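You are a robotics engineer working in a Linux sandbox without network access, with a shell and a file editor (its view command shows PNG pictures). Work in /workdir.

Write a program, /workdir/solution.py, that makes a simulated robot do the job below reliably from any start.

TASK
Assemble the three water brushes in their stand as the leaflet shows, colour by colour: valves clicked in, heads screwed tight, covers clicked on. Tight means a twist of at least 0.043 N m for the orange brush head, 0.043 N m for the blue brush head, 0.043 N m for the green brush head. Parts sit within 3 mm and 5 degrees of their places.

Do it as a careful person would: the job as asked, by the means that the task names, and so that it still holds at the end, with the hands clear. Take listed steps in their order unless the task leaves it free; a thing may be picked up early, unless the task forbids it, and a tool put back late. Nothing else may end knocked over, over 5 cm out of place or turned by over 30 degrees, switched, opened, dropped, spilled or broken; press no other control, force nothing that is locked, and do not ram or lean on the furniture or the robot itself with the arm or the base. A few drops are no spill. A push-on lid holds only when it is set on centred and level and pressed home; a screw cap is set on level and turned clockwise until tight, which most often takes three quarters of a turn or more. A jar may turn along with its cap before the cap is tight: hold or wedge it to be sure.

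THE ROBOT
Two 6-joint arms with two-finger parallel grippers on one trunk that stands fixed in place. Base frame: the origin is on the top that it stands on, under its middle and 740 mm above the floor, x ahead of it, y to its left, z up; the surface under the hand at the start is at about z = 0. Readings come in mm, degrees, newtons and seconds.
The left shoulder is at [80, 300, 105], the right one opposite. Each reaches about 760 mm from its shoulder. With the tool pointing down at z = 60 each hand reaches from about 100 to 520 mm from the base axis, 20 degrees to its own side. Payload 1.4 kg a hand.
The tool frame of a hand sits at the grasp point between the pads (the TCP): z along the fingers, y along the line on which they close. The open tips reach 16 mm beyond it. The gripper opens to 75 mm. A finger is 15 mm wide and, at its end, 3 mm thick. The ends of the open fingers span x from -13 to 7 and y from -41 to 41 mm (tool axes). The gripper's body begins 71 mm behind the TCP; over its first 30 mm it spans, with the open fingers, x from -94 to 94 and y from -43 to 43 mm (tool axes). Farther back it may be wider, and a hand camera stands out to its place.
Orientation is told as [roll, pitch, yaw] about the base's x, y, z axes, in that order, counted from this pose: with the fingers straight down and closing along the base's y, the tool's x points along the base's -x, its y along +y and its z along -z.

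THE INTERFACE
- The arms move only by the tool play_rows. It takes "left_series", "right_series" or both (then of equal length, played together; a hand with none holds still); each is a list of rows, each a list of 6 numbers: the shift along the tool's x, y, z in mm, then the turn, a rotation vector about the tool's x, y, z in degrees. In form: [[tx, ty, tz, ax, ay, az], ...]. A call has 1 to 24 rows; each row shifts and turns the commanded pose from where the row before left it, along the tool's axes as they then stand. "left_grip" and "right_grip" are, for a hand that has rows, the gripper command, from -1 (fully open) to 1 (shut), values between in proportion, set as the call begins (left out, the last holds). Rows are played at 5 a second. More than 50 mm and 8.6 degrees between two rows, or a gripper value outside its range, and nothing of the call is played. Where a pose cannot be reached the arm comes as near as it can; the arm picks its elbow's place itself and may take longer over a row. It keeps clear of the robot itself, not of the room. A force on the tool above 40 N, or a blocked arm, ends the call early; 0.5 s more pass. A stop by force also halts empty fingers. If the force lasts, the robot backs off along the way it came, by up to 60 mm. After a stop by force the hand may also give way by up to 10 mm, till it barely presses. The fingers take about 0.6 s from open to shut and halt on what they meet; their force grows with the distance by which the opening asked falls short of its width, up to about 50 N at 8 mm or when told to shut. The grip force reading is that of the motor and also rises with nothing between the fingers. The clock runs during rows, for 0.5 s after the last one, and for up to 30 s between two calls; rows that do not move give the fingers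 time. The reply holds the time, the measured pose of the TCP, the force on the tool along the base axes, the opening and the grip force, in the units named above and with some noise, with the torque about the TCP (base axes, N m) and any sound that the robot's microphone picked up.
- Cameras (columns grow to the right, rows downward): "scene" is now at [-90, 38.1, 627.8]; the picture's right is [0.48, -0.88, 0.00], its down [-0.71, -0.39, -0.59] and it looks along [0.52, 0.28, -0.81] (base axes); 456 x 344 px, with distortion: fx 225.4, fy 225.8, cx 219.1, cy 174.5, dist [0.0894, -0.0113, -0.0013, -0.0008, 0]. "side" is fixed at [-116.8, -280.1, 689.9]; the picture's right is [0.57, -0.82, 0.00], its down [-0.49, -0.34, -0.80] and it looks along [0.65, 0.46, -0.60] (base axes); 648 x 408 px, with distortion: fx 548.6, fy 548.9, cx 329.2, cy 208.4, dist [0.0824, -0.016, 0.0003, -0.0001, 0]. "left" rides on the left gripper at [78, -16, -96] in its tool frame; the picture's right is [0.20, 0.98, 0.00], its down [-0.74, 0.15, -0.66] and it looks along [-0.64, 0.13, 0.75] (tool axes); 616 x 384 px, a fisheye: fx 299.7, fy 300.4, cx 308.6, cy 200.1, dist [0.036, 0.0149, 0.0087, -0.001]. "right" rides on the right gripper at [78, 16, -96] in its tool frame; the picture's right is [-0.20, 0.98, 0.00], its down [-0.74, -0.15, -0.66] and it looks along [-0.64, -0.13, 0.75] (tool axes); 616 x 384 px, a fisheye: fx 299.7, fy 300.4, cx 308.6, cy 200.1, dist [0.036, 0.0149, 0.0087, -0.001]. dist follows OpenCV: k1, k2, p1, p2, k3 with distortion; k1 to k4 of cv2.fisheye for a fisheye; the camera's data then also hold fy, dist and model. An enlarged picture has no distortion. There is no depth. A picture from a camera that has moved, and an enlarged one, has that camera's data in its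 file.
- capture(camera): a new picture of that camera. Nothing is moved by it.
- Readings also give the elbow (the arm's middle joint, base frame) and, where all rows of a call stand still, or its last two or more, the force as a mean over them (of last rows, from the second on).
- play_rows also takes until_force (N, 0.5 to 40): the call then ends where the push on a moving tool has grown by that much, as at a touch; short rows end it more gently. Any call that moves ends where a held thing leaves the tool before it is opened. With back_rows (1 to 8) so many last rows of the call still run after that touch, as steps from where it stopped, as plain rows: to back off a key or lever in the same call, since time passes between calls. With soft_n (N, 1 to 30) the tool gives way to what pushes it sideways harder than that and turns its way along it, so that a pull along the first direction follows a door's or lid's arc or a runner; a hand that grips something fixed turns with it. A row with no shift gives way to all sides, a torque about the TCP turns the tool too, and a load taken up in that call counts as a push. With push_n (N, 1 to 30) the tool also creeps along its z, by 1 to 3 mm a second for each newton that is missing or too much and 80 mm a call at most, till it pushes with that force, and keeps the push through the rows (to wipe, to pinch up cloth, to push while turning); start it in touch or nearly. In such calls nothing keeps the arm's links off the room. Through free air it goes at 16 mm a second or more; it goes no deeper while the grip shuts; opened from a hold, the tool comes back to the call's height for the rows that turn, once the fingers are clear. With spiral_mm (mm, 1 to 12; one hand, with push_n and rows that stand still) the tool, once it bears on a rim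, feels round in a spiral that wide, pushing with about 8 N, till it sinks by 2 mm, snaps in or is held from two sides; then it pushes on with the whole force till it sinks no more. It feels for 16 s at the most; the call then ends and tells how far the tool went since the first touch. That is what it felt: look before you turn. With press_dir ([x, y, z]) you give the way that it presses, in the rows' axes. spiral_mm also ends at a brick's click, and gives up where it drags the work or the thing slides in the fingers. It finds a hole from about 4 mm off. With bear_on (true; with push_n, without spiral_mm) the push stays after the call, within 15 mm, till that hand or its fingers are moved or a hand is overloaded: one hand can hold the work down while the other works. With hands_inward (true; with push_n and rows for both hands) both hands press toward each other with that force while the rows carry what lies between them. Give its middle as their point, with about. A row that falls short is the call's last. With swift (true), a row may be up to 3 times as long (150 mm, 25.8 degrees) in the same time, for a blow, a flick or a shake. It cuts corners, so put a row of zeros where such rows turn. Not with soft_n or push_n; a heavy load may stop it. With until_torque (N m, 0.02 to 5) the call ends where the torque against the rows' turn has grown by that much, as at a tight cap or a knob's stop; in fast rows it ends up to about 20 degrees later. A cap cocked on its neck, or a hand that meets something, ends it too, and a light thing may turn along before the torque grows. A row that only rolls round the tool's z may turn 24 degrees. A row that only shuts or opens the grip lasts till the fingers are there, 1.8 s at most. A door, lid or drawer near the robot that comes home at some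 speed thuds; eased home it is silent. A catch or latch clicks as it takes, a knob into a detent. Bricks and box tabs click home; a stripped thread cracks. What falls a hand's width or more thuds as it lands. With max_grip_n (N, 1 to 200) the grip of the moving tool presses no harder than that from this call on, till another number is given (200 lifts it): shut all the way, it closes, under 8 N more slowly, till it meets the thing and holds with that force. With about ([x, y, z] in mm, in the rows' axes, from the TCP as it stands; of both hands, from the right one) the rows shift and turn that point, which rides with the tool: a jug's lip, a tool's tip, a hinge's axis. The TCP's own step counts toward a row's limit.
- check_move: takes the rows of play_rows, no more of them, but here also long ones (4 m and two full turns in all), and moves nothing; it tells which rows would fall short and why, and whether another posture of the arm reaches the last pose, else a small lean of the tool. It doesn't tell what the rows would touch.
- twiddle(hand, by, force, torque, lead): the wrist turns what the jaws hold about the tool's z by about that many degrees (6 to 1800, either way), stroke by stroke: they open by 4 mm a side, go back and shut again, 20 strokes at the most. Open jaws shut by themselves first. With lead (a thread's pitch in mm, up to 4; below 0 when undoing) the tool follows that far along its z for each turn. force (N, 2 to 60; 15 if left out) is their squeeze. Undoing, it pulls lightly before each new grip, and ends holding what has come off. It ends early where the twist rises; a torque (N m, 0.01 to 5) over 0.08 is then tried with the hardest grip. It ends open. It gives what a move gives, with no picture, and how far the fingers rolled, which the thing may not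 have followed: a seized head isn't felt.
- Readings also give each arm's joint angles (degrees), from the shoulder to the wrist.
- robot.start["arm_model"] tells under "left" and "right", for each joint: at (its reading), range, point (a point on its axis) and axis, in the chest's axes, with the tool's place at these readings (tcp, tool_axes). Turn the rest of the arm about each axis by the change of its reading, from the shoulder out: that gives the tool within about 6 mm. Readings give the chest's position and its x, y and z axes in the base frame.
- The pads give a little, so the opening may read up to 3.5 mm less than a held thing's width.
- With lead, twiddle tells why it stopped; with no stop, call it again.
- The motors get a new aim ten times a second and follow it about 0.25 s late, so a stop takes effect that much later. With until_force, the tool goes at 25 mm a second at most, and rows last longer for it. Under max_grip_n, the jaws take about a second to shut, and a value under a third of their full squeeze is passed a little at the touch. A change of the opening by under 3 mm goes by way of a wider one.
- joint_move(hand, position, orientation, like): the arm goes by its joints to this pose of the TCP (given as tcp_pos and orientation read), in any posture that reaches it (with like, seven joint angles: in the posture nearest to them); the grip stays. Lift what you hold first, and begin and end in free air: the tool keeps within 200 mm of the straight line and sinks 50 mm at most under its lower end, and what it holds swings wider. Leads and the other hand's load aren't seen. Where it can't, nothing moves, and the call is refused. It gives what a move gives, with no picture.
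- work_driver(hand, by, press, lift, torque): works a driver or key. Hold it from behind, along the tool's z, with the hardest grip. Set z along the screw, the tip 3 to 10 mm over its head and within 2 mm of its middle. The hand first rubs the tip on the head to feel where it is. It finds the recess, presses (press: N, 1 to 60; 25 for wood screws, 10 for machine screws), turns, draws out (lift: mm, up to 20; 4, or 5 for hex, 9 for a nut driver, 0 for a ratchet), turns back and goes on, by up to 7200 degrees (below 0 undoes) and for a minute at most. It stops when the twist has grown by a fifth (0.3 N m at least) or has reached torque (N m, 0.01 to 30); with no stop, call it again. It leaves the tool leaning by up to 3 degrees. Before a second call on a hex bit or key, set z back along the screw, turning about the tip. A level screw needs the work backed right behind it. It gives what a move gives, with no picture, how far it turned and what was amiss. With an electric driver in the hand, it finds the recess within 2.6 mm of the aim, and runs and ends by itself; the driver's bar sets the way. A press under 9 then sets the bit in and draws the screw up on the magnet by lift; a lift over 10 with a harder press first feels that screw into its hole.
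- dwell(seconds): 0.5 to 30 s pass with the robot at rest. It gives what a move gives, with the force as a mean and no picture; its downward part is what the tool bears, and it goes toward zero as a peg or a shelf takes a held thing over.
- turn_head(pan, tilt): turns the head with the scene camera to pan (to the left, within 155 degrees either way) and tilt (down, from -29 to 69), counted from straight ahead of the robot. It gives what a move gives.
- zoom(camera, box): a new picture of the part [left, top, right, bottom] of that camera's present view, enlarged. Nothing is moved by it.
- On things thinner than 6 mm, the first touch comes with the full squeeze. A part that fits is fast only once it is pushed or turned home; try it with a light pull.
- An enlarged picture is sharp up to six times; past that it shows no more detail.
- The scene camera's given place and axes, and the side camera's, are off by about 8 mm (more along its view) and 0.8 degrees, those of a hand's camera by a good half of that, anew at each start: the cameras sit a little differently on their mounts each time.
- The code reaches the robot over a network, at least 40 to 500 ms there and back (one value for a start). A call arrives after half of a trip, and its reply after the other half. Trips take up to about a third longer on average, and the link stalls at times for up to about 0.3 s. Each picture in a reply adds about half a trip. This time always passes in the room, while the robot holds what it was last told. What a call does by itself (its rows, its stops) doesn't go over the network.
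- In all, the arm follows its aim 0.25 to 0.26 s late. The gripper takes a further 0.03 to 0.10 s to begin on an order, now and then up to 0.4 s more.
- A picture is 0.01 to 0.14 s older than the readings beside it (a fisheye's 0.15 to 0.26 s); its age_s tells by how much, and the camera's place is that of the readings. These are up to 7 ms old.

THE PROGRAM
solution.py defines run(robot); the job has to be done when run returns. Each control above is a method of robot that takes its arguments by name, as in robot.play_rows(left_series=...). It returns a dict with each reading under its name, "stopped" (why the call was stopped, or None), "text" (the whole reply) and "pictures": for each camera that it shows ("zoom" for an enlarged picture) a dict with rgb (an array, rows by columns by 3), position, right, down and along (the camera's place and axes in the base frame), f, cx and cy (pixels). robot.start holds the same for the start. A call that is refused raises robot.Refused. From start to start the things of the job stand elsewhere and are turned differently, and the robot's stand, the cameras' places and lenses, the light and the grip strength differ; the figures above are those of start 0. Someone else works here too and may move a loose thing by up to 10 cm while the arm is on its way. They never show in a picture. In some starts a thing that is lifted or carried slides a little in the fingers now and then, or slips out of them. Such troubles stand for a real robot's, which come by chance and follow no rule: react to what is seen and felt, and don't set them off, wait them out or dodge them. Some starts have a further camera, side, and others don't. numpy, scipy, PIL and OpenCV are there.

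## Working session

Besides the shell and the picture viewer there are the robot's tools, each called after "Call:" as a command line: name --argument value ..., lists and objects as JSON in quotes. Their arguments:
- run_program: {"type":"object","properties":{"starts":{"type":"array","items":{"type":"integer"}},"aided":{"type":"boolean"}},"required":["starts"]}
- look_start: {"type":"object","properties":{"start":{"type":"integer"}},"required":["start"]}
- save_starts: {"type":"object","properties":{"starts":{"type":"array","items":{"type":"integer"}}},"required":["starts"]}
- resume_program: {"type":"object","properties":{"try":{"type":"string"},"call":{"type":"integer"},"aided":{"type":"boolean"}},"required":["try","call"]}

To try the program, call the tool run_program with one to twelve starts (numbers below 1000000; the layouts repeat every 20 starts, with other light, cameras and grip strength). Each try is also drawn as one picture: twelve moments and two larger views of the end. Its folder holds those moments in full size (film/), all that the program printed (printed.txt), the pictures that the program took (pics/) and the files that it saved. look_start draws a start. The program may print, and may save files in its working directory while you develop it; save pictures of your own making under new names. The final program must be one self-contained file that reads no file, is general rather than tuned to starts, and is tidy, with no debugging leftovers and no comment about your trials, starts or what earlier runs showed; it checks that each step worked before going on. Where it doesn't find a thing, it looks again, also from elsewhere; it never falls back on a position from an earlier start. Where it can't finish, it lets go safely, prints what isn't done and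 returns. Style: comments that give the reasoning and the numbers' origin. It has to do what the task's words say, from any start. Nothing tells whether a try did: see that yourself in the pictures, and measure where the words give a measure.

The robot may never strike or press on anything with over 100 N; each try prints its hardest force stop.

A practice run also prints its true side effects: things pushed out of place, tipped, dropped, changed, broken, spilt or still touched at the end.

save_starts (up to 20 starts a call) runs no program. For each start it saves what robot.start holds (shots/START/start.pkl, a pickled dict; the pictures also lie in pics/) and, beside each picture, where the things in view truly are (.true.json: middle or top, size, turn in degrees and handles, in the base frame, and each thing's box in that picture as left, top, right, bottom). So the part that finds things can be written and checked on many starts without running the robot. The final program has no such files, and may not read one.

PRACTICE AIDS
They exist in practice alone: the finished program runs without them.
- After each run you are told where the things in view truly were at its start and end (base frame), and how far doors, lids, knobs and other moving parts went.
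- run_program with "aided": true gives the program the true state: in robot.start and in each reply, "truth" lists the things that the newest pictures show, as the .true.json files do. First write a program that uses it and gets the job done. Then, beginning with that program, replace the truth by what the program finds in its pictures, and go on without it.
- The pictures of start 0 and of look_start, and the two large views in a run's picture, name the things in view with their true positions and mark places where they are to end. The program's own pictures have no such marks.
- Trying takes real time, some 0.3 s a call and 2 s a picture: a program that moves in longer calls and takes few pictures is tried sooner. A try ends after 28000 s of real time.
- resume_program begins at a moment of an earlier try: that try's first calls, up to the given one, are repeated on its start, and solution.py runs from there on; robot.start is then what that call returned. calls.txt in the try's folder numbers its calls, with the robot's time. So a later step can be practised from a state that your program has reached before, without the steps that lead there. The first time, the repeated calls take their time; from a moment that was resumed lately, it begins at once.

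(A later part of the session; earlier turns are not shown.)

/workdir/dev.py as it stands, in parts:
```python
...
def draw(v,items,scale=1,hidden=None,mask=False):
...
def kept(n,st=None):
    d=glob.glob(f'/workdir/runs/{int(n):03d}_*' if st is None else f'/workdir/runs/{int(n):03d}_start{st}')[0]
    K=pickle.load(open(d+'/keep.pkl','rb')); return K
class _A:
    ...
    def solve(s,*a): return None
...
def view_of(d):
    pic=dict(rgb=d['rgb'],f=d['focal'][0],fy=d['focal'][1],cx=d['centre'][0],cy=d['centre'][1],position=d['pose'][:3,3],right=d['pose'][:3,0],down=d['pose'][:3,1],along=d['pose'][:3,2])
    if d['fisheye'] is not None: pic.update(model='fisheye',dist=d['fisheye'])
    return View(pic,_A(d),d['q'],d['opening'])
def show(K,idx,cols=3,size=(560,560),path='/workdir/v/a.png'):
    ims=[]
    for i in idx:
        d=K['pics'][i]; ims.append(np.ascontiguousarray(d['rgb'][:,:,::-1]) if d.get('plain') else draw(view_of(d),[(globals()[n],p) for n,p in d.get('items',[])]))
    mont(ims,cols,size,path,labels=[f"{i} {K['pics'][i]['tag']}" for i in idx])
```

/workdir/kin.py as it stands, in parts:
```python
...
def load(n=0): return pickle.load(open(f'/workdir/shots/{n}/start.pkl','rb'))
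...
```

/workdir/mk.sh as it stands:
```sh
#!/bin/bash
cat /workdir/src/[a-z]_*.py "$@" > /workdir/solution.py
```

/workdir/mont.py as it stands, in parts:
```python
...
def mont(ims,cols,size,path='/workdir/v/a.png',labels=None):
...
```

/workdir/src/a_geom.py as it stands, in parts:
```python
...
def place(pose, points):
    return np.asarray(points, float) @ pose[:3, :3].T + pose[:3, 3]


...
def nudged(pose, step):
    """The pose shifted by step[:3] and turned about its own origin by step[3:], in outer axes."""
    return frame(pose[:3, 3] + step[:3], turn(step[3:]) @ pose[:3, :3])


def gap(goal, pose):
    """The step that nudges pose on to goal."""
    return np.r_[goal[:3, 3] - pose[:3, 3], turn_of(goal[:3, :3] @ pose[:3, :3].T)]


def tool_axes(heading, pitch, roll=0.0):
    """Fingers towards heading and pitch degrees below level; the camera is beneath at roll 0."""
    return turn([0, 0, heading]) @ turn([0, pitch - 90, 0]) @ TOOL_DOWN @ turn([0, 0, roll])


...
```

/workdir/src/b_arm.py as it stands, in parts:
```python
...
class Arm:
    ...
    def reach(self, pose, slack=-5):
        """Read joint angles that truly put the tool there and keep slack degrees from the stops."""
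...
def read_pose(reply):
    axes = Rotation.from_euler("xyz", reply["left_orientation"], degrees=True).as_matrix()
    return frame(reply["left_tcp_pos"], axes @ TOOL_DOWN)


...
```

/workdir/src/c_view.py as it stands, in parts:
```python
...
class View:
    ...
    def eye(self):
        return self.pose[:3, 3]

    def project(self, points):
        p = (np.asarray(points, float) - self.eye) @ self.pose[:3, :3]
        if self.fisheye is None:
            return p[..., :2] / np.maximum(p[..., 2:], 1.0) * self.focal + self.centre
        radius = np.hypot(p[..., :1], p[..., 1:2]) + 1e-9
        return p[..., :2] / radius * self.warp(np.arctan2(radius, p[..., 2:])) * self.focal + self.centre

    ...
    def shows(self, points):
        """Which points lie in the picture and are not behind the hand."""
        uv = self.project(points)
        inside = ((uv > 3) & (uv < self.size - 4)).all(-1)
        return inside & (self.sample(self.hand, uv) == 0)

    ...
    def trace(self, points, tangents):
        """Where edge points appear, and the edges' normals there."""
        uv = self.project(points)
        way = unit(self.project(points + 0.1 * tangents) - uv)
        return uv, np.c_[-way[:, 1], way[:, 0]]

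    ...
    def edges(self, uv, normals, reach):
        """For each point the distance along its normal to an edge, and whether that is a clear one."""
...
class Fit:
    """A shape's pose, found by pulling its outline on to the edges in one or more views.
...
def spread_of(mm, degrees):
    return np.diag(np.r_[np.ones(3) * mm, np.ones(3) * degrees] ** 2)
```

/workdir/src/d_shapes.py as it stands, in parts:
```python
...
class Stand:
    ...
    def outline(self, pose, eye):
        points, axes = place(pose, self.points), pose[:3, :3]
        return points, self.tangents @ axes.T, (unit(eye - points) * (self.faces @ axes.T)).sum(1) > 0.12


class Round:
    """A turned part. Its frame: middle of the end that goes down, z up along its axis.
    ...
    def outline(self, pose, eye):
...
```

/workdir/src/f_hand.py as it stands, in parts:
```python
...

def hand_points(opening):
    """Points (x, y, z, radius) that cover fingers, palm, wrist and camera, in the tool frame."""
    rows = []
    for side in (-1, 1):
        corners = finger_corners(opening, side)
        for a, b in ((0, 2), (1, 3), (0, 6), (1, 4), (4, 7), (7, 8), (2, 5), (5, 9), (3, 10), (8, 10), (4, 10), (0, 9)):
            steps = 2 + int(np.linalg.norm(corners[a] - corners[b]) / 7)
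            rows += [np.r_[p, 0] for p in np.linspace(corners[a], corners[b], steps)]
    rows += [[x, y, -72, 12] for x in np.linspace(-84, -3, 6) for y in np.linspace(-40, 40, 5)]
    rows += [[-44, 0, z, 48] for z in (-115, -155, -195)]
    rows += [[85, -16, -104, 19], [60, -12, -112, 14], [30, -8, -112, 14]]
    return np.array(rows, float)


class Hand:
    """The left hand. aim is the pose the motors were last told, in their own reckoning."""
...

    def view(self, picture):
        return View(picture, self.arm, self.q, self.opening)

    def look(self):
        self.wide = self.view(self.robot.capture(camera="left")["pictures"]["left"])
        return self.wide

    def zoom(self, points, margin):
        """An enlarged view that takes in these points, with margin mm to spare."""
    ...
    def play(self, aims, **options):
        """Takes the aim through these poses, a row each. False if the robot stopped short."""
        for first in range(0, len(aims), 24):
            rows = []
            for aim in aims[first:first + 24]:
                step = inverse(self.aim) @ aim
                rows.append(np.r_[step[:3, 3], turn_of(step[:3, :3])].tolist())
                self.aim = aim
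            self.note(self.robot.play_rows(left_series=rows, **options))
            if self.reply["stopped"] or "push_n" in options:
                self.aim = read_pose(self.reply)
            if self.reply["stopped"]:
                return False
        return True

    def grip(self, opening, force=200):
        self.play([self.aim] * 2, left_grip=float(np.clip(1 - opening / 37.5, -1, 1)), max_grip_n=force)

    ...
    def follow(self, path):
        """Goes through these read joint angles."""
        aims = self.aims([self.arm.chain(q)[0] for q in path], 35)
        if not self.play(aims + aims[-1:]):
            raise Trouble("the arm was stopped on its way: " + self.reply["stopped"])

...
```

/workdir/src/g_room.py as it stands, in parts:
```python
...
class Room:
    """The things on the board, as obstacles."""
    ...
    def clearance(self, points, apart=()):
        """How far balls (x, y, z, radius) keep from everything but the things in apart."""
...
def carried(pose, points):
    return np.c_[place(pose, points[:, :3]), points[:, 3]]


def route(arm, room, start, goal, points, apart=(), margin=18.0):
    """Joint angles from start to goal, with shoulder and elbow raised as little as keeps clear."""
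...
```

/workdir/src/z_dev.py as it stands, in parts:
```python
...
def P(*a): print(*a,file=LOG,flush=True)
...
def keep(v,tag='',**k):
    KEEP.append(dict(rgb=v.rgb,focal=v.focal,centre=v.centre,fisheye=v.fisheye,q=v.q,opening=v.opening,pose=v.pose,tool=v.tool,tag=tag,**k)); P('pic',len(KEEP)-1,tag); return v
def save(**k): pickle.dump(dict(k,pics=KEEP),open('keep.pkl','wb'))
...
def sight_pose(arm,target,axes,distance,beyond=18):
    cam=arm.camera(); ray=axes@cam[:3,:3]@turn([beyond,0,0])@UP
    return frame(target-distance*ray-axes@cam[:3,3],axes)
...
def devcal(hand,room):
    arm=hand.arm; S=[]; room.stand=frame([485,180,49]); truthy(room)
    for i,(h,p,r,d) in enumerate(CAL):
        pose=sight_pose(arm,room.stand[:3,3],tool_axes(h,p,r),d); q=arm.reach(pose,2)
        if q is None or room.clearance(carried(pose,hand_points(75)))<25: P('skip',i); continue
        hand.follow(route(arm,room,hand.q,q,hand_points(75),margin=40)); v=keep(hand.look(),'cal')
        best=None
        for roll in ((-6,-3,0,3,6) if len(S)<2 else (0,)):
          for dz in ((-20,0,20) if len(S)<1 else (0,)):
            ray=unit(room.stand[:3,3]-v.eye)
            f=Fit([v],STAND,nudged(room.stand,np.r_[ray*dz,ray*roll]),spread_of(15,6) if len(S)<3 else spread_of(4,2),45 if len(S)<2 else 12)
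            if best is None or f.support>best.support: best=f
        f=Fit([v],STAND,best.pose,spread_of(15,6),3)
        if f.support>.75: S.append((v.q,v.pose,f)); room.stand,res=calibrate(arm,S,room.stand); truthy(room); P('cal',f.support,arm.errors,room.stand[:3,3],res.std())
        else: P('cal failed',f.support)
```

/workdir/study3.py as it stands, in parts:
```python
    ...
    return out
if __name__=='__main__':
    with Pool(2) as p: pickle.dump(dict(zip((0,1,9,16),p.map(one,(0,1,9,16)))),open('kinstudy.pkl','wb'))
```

View /workdir/v/a.png

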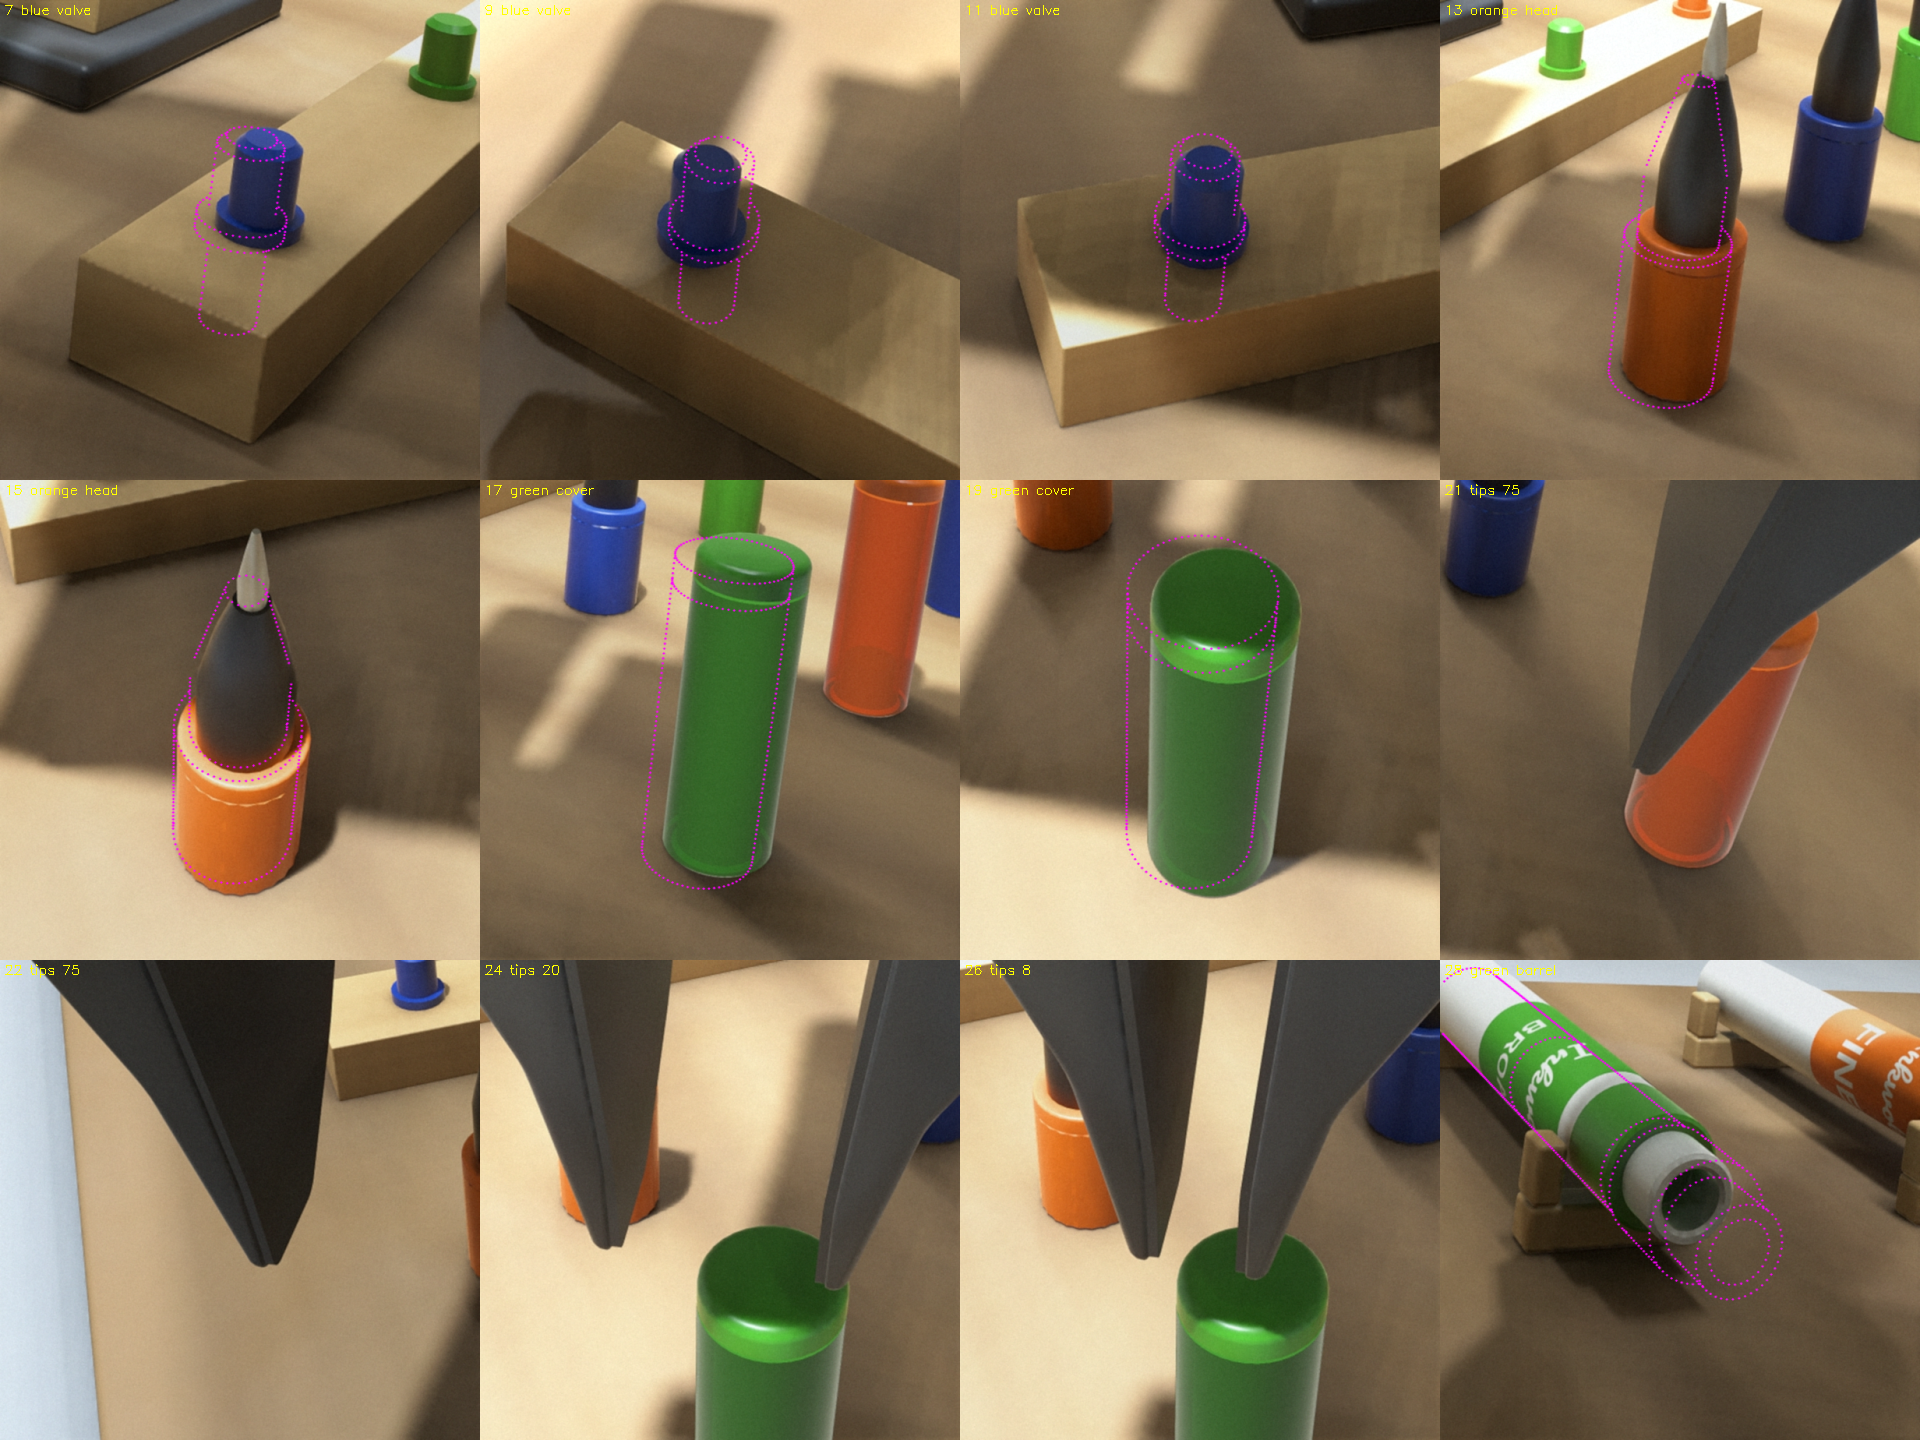

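```bash
cd /workdir; python3 - <<'E'
import json,glob
f=glob.glob('shots/9/pics/*side.true.json')+glob.glob('shots/0/pics/*scene.true.json')
d=json.load(open(f[0]))
for t in (d if isinstance(d,list) else d.get('things',d)): print(t)
E
python3 - <<'E'
import re
s=open('/workdir/src/f_hand.py').read()
s=s.replace('''            if self.reply["stopped"] or "push_n" in options:
                self.aim = read_pose(self.reply)
            if self.reply["stopped"]:
                return False
''','''            short = "out of reach" in self.reply["text"]
            if self.reply["stopped"] or short or "push_n" in options:
                self.aim = read_pose(self.reply)  # the robot has set its aim anew
            if self.reply["stopped"] or short:
                return False
''').replace('''"the arm was stopped on its way: " + self.reply["stopped"])''','''f"the arm stopped on its way ({self.reply['stopped'] or 'out of reach'})")''')
s=s.replace('''    rows += [[85, -16, -104, 19], [60, -12, -112, 14], [30, -8, -112, 14]]
''','''    # The camera is a 24 mm cube behind its lens, on a stalk.
    rows += [np.r_[place(mount, [x, y, z]), 5] for x in (-9, 9) for y in (-9, 9) for z in (-21, -3)]
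    rows += [[x, -12, -108, 9] for x in (10, 25, 40, 55, 70)]
''').replace('def hand_points(opening):','def hand_points(opening, mount):')
s=s.replace('''    def view(self, picture):''','''    def points(self, opening=None):
        return hand_points(self.opening if opening is None else opening, self.arm.mount)

    def view(self, picture):''')
open('/workdir/src/f_hand.py','w').write(s)
E
cd /workdir; sed -i 's/hand_points(75)/hand.points()/g' src/z_dev.py
cat > e1.py <<'E'
def run(robot):
    hand=Hand(robot); room=Room(); arm=hand.arm
    devcal(hand,room)
    def see(t,specs,pts=None):
        pts=place(t.pose,[[0,0,0],[0,0,t.shape.length]] if pts is None else pts)
        for h,p,r,d in specs:
            pose=sight_pose(arm,pts.mean(0),tool_axes(h,p,r),d,14); q=arm.reach(pose,2)
            if q is None or room.clearance(carried(pose,hand.points()))<8: P('skip',t,h,p,r,q); continue
            hand.follow(route(arm,room,hand.q,q,hand.points())); hand.look()
            keep(hand.zoom(pts,12),str(t),items=[(t.kind.upper(),t.pose)])
    T=room.things
    see(T['blue','valve'],[(-70,55,0,165),(20,70,0,165),(-30,70,0,165),(-90,60,0,165)])
    see(T['orange','head'],[(-70,55,0,170),(-90,60,0,170),(20,65,0,170)])
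    see(T['blue','cover'],[(-70,75,0,190),(0,55,0,170),(20,65,0,170)])
    for g in (75,20,8):
        hand.grip(g); hand.look()
        for s in ((-1,1) if g>50 else (0,)): keep(hand.zoom(place(hand.pose,[[7,s*g/2,5]]),22),'tips %d'%g)
    hand.grip(75)
    see(T['green','barrel'],[(0,45,0,180),(-35,40,0,200),(-50,30,0,200),(-20,30,80,170),(-10,20,100,170),(0,10,100,170)])
    see(T['blue','barrel'],[(0,40,0,180),(-20,25,100,170),(-10,10,-100,170)])
    see(T['green','barrel'],[(0,46,0,160),(-35,40,0,170)],[[0,0,104],[0,0,70]])
    save(errors=arm.errors,stand=room.stand)
E
./mk.sh e1.py
```

```text
{'name': 'orange brush barrel', 'centre': [721.0, 189.0, 22.0], 'size': [15.0, 15.0, 104.0], 'yaw': 90.0, 'tilt': 90, 'foot_top_z': [14.0, 31.0], 'box': [299, 128, 315, 164]}
{'name': 'blue brush barrel', 'centre': [721.0, 129.0, 22.0], 'size': [15.0, 15.0, 104.0], 'yaw': 90.0, 'tilt': 90, 'foot_top_z': [14.0, 31.0], 'box': [324, 132, 339, 168]}
{'name': 'green brush barrel', 'centre': [721.0, 249.0, 22.0], 'size': [15.0, 15.0, 104.0], 'yaw': 90.0, 'tilt': 90, 'foot_top_z': [14.0, 31.0], 'box': [274, 124, 291, 159]}
{'name': 'orange brush valve', 'centre': [335.0, 130.0, 22.0], 'size': [11.0, 11.0, 24.0], 'yaw': 180.0, 'tilt': 0, 'foot_top_z': [10.0, 34.0], 'box': [284, 295, 290, 302]}
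{'name': 'orange brush head', 'centre': [270.0, 250.0, 39.0], 'size': [16.0, 16.0, 59.0], 'yaw': 180.0, 'tilt': 0, 'foot_top_z': [9.0, 68.0], 'box': [209, 309, 221, 325]}
{'name': 'orange bristle cover', 'centre': [205.0, 190.0, 33.0], 'size': [17.0, 17.0, 48.0], 'yaw': 180.0, 'tilt': 0, 'foot_top_z': [9.0, 57.0], 'box': [226, 349, 240, 367]}
{'name': 'blue brush valve', 'centre': [335.0, 250.0, 22.0], 'size': [11.0, 11.0, 24.0], 'yaw': 180.0, 'tilt': 0, 'foot_top_z': [10.0, 34.0], 'box': [224, 283, 230, 290]}
{'name': 'blue brush head', 'centre': [270.0, 190.0, 40.0], 'size': [16.0, 16.0, 62.0], 'yaw': 180.0, 'tilt': 0, 'foot_top_z': [9.0, 71.0], 'box': [241, 315, 252, 332]}
{'name': 'blue bristle cover', 'centre': [205.0, 130.0, 33.0], 'size': [17.0, 17.0, 48.0], 'yaw': 180.0, 'tilt': 0, 'foot_top_z': [9.0, 57.0], 'box': [260, 357, 272, 375]}
{'name': 'green brush valve', 'centre': [335.0, 190.0, 22.0], 'size': [11.0, 11.0, 24.0], 'yaw': 180.0, 'tilt': 0, 'foot_top_z': [10.0, 34.0], 'box': [254, 289, 260, 296]}
{'name': 'green brush head', 'centre': [270.0, 130.0, 42.0], 'size': [16.0, 16.0, 65.0], 'yaw': 180.0, 'tilt': 0, 'foot_top_z': [9.0, 74.0], 'box': [273, 321, 282, 339]}
{'name': 'green bristle cover', 'centre': [205.0, 250.0, 33.0], 'size': [17.0, 17.0, 48.0], 'yaw': 180.0, 'tilt': 0, 'foot_top_z': [9.0, 57.0], 'box': [193, 342, 208, 360]}
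{'name': 'water brush stand', 'centre': [485.0, 180.0, 29.0], 'size': [200.0, 70.0, 40.0], 'yaw': 180.0, 'tilt': 0, 'foot_top_z': [9.0, 49.0], 'box': [253, 186, 311, 278]}
{'name': 'water brush leaflet', 'centre': [520.0, -157.0, 133.0], 'size': [420.0, 193.0, 265.0], 'yaw': -176.0, 'tilt': 0, 'foot_top_z': [0.0, 265.0], 'box': [390, 87, 522, 361]}
{'name': 'brush project board', 'centre': [485.0, 160.0, 12.0], 'size': [680.0, 320.0, 23.0], 'yaw': 180.0, 'tilt': 0, 'foot_top_z': [0.0, 23.0], 'box': [152, 110, 393, 419]}
```

Call:
run_program --starts '[1]'

```text
start 1: the program ran to its end; ended at 182 s after 82 calls; force stops 0; side effects: none; picture: runs/013_start1/film.png
truly, at the start (base frame, mm): orange brush barrel middle [721.0, 189.0, 22.0], turned 90.0 degrees; blue brush barrel middle [721.0, 129.0, 22.0], turned 90.0 degrees; green brush barrel middle [721.0, 249.0, 22.0], turned 90.0 degrees; orange brush valve middle [335.0, 130.0, 22.0], turned 180.0 degrees; orange brush head middle [270.0, 250.0, 39.0], turned 180.0 degrees; orange bristle cover middle [205.0, 190.0, 33.0], turned 180.0 degrees; blue brush valve middle [335.0, 250.0, 22.0], turned 180.0 degrees; blue brush head middle [270.0, 190.0, 40.0], turned 180.0 degrees; blue bristle cover middle [205.0, 130.0, 33.0], turned 180.0 degrees; green brush valve middle [335.0, 190.0, 22.0], turned 180.0 degrees; green brush head middle [270.0, 130.0, 42.0], turned 180.0 degrees; green bristle cover middle [205.0, 250.0, 33.0], turned 180.0 degrees; water brush stand middle [485.0, 180.0, 29.0], turned 180.0 degrees; brush project board middle [485.0, 160.0, 12.0], turned 180.0 degrees; water brush leaflet middle [531.0, -145.0, 133.0], turned -177.0 degrees
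truly, at the end (base frame, mm): orange brush barrel middle [721.0, 189.0, 22.0], turned 90.0 degrees; blue brush barrel middle [721.0, 129.0, 22.0], turned 90.0 degrees; green brush barrel middle [721.0, 249.0, 22.0], turned 90.0 degrees; orange brush valve middle [335.0, 130.0, 22.0], turned 180.0 degrees; orange brush head middle [270.0, 250.0, 39.0], turned 180.0 degrees; orange bristle cover middle [205.0, 190.0, 33.0], turned 180.0 degrees; blue brush valve middle [335.0, 250.0, 22.0], turned 180.0 degrees; blue brush head middle [270.0, 190.0, 40.0], turned 180.0 degrees; blue bristle cover middle [205.0, 130.0, 33.0], turned 180.0 degrees; green brush valve middle [335.0, 190.0, 22.0], turned 180.0 degrees; green brush head middle [270.0, 130.0, 42.0], turned 180.0 degrees; green bristle cover middle [205.0, 250.0, 33.0], turned 180.0 degrees; water brush stand middle [485.0, 180.0, 29.0], turned 180.0 degrees; brush project board middle [485.0, 160.0, 12.0], turned 180.0 degrees; water brush leaflet middle [531.0, -145.0, 133.0], turned -177.0 degrees
```

```bash
cd /workdir; grep -v '^   \.' runs/013_start1/log.txt | grep -v ^cal | tr '\n' ';'; grep -c 'out of reach' runs/013_start1/log.txt; python3 - <<'E'
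from dev import *
K=kept(13,1)
idx=[i for i,d in enumerate(K['pics']) if 'barrel' in d['tag']]
show(K,idx[:12],3,(616,616))
E
```

```text
pic 0 cal;pic 1 cal;pic 2 cal;pic 3 cal;pic 4 cal;pic 5 cal;pic 6 cal;pic 7 cal;pic 8 blue valve;pic 9 blue valve;pic 10 blue valve;pic 11 blue valve;pic 12 orange head;pic 13 orange head;skip orange head 20 65 0 [ 24.56 -29.29 135.43  51.83 108.73  43.21];pic 14 blue cover;pic 15 blue cover;pic 16 blue cover;pic 17 tips 75;pic 18 tips 75;pic 19 tips 20;pic 20 tips 8;pic 21 green barrel;pic 22 green barrel;skip green barrel -50 30 0 [ -9.91  52.22  58.91  24.02  42.95 -39.33];skip green barrel -20 30 80 [  4.94  37.94  98.11 -18.95  78.48 -86.2 ];skip green barrel -10 20 100 [  9.06  42.59 108.32 -44.51  90.6  -98.86];skip green barrel 0 10 100 [ 13.89  51.17 107.41 -61.78 105.16 -96.09];pic 23 blue barrel;skip blue barrel -20 25 100 [ 19.31  43.67  98.55 -30.93  90.86 -98.83];skip blue barrel -10 10 -100 [ 11.76  52.18 105.19 -60.89  93.22 101.76];pic 24 green barrel;pic 25 green barrel;0
```

View /workdir/v/a.png

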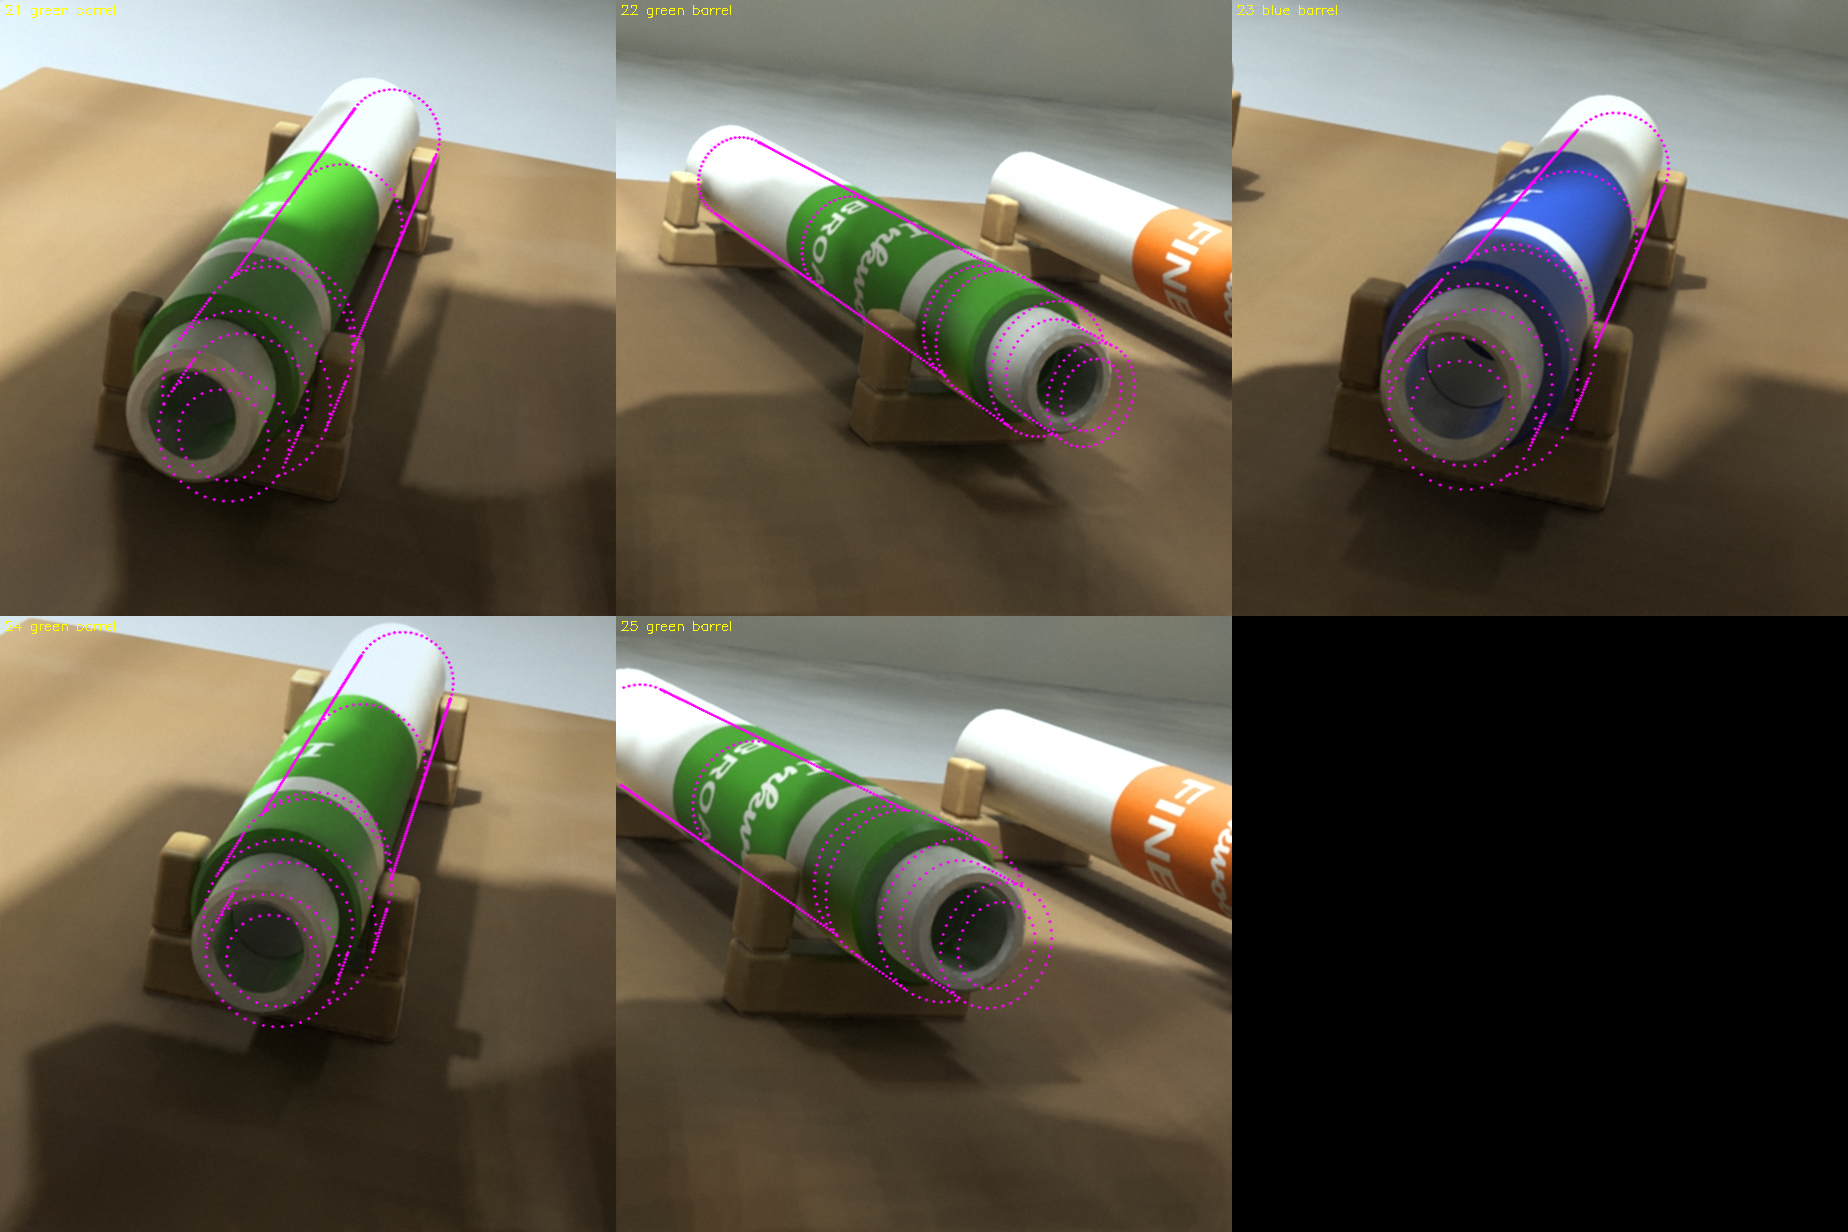

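```bash
cd /workdir; cat > dims.py <<'E'
from dev import *
def fitdims(make,d0,obs,prior,hid=None,its=4,spread=spread_of(1.5,.4),reach=5):
    d=dict(d0); names=list(d); poses=[p for v,p in obs]
    for it in range(its):
        sh=make(**d); H=0;g=0; sup=[]
        for k,(v,p) in enumerate(obs):
            f=Fit([v],sh,p,spread,reach,hid(p) if hid else None); poses[k]=f.pose; sup.append(round(f.support,2))
            P,T,ok=sh.outline(f.pose,v.eye); ok&=v.shows(P)
            if hid: ok&=~hid(p)(P,v.eye)
            u,n=v.trace(P[ok],T[ok]); e,cl=v.edges(u,n,6 if it<its-2 else 3)
            J=[((v.project(sh.outline(nudged(f.pose,1e-3*x),v.eye)[0][ok])-u)*n).sum(1)/1e-3 for x in np.eye(6)]
            for nm in names:
                P2=make(**dict(d,**{nm:d[nm]+1e-5})).outline(f.pose,v.eye)[0]
                J.append(((v.project(P2[ok])-u)*n).sum(1)/1e-5 if len(P2)==len(P) else 0*e)
            J=np.array(J).T; w=cl/(1+(e/(3 if it<its-2 else 1))**2); A=J.T@(w[:,None]*J); b=J.T@(w*e)
            Si=np.linalg.inv(spread); A[:6,:6]+=Si; b[:6]-=Si@gap(f.pose,p); Kk=A[6:,:6]@np.linalg.inv(A[:6,:6])
            H=H+A[6:,6:]-Kk@A[:6,6:]; g=g+b[6:]-Kk@b[:6]
        pr=np.array([prior.get(nm,1.) for nm in names])**-2.
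        st=np.linalg.solve(H+np.diag(pr),g-pr*np.array([d[nm]-d0[nm] for nm in names]))
        d={nm:d[nm]+s for nm,s in zip(names,st)}
    print(sup); print({k:round(float(x),2) for k,x in d.items()})
    return make(**d),poses
def obs(runs,word):
    o=[]
    for K in runs:
        for d in K['pics']:
            if word in d['tag'] and d.get('items'): o.append((view_of(d),d['items'][0][1]))
    return o
def crop(v,sh,p,scale=2,size=620,hid=None):
    im=draw(v,[(sh,p)],scale,hid); u=v.project(sh.outline(p,v.eye)[0]); c=(v.size-1-(u.min(0)+u.max(0))/2)*scale
    x,y=np.clip(c-size/2,0,v.size*scale-size).astype(int); return im[y:y+size,x:x+size]
if __name__=='__main__':
    R=[kept(13,1),kept(12,9)]; e=.0137
    O=obs(R,'valve'); hid=lambda p:(lambda P,eye:P[:,2]<p[2,3]+11)
    sh,ps=fitdims(lambda f0,f1,rf,rs,c,rt:Round([(0,f0,3.5,3.5),(f0,f1,rf,rf),(f1,c,rs,rs),(c,24,rs,rt)],[(f0,rf),(f1,rf),(f1,rs),(c,rs),(24,rt)]),dict(f0=12+e,f1=14+2*e,rf=5.4+e,rs=4+e,c=23+e,rt=3+e),O,{},hid)
    ims=[crop(v,sh,p,2,480,hid(p)) for (v,_),p in zip(O,ps)][:4]
    O=obs(R,'head')
    sh,ps=fitdims(lambda r,h,ht,rt,r1,k,r2,top,r3:Round([(0,h,r,r),(h,ht,r,rt),(ht,k,r1,r2),(k,top,r2,r3)],[(0,r),(ht,r1),(top,r3)]),dict(r=8+e,h=22+e,ht=23+2*e,rt=7.2+e,r1=6.1+e,k=33+e,r2=6.1+e,top=48+e,r3=2+e),O,dict(r=.1,h=.01,rt=.01))
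    ims+=[crop(v,sh,p,1,480) for (v,_),p in zip(O,ps)][:4]
    O=obs(R,'cover')
    sh,ps=fitdims(lambda r,h,rc,ht:Round([(0,h,r,r),(h,ht,rc,rc)],[(0,r),(h,rc),(ht,rc)]),dict(r=8.5+e,h=44+e,rc=8.5+e,ht=47+e),O,dict())
    ims+=[crop(v,sh,p,1,480) for (v,_),p in zip(O,ps)][:4]
    O=obs(R,'barrel')
    sh,ps=fitdims(lambda r,l0,l1,b0,b1,rn,top,rb,rc:Round([(0,b0,r,r),(b0,b1,rc,rc),(b1,top,rn,rn)],[(1,r),(l0,r),(l1,r),(b0,rc),(b1,rc),(b1+.5,rn),(top,rn)],[(104,rb)]),dict(r=7.5+e,l0=44+e,l1=80+e,b0=84+e,b1=95.5+2*e,rn=5.5+e,top=103.5+e,rb=3.8+e,rc=7.5+e),O,dict(),spread=spread_of(2.5,.6))
    ims+=[crop(v,sh,p,1,616) for (v,_),p in zip(O,ps)][1:5]
    mont(ims,4,(480,480))
E
python3 dims.py
```

```text
[np.float64(0.93), np.float64(0.92), np.float64(0.87), np.float64(0.89), np.float64(0.9), np.float64(0.9), np.float64(0.87)]
{'f0': 12.44, 'f1': 14.45, 'rf': 5.3, 'rs': 3.99, 'c': 22.94, 'rt': 2.99}
[np.float64(0.78), np.float64(0.81), np.float64(0.86), np.float64(0.7)]
{'r': 8.09, 'h': 22.01, 'ht': 23.62, 'rt': 7.21, 'r1': 5.9, 'k': 34.79, 'r2': 5.99, 'top': 49.05, 'r3': 1.95}
[np.float64(0.85), np.float64(0.84), np.float64(0.84), np.float64(0.87), np.float64(0.87)]
{'r': 8.43, 'h': 44.04, 'rc': 8.43, 'ht': 47.16}
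[np.float64(0.91), np.float64(0.87), np.float64(0.92), np.float64(0.86), np.float64(0.86), np.float64(0.61)]
{'r': 7.65, 'l0': 45.68, 'l1': 80.03, 'b0': 84.34, 'b1': 96.09, 'rn': 5.66, 'top': 104.01, 'rb': 3.76, 'rc': 7.59}
```

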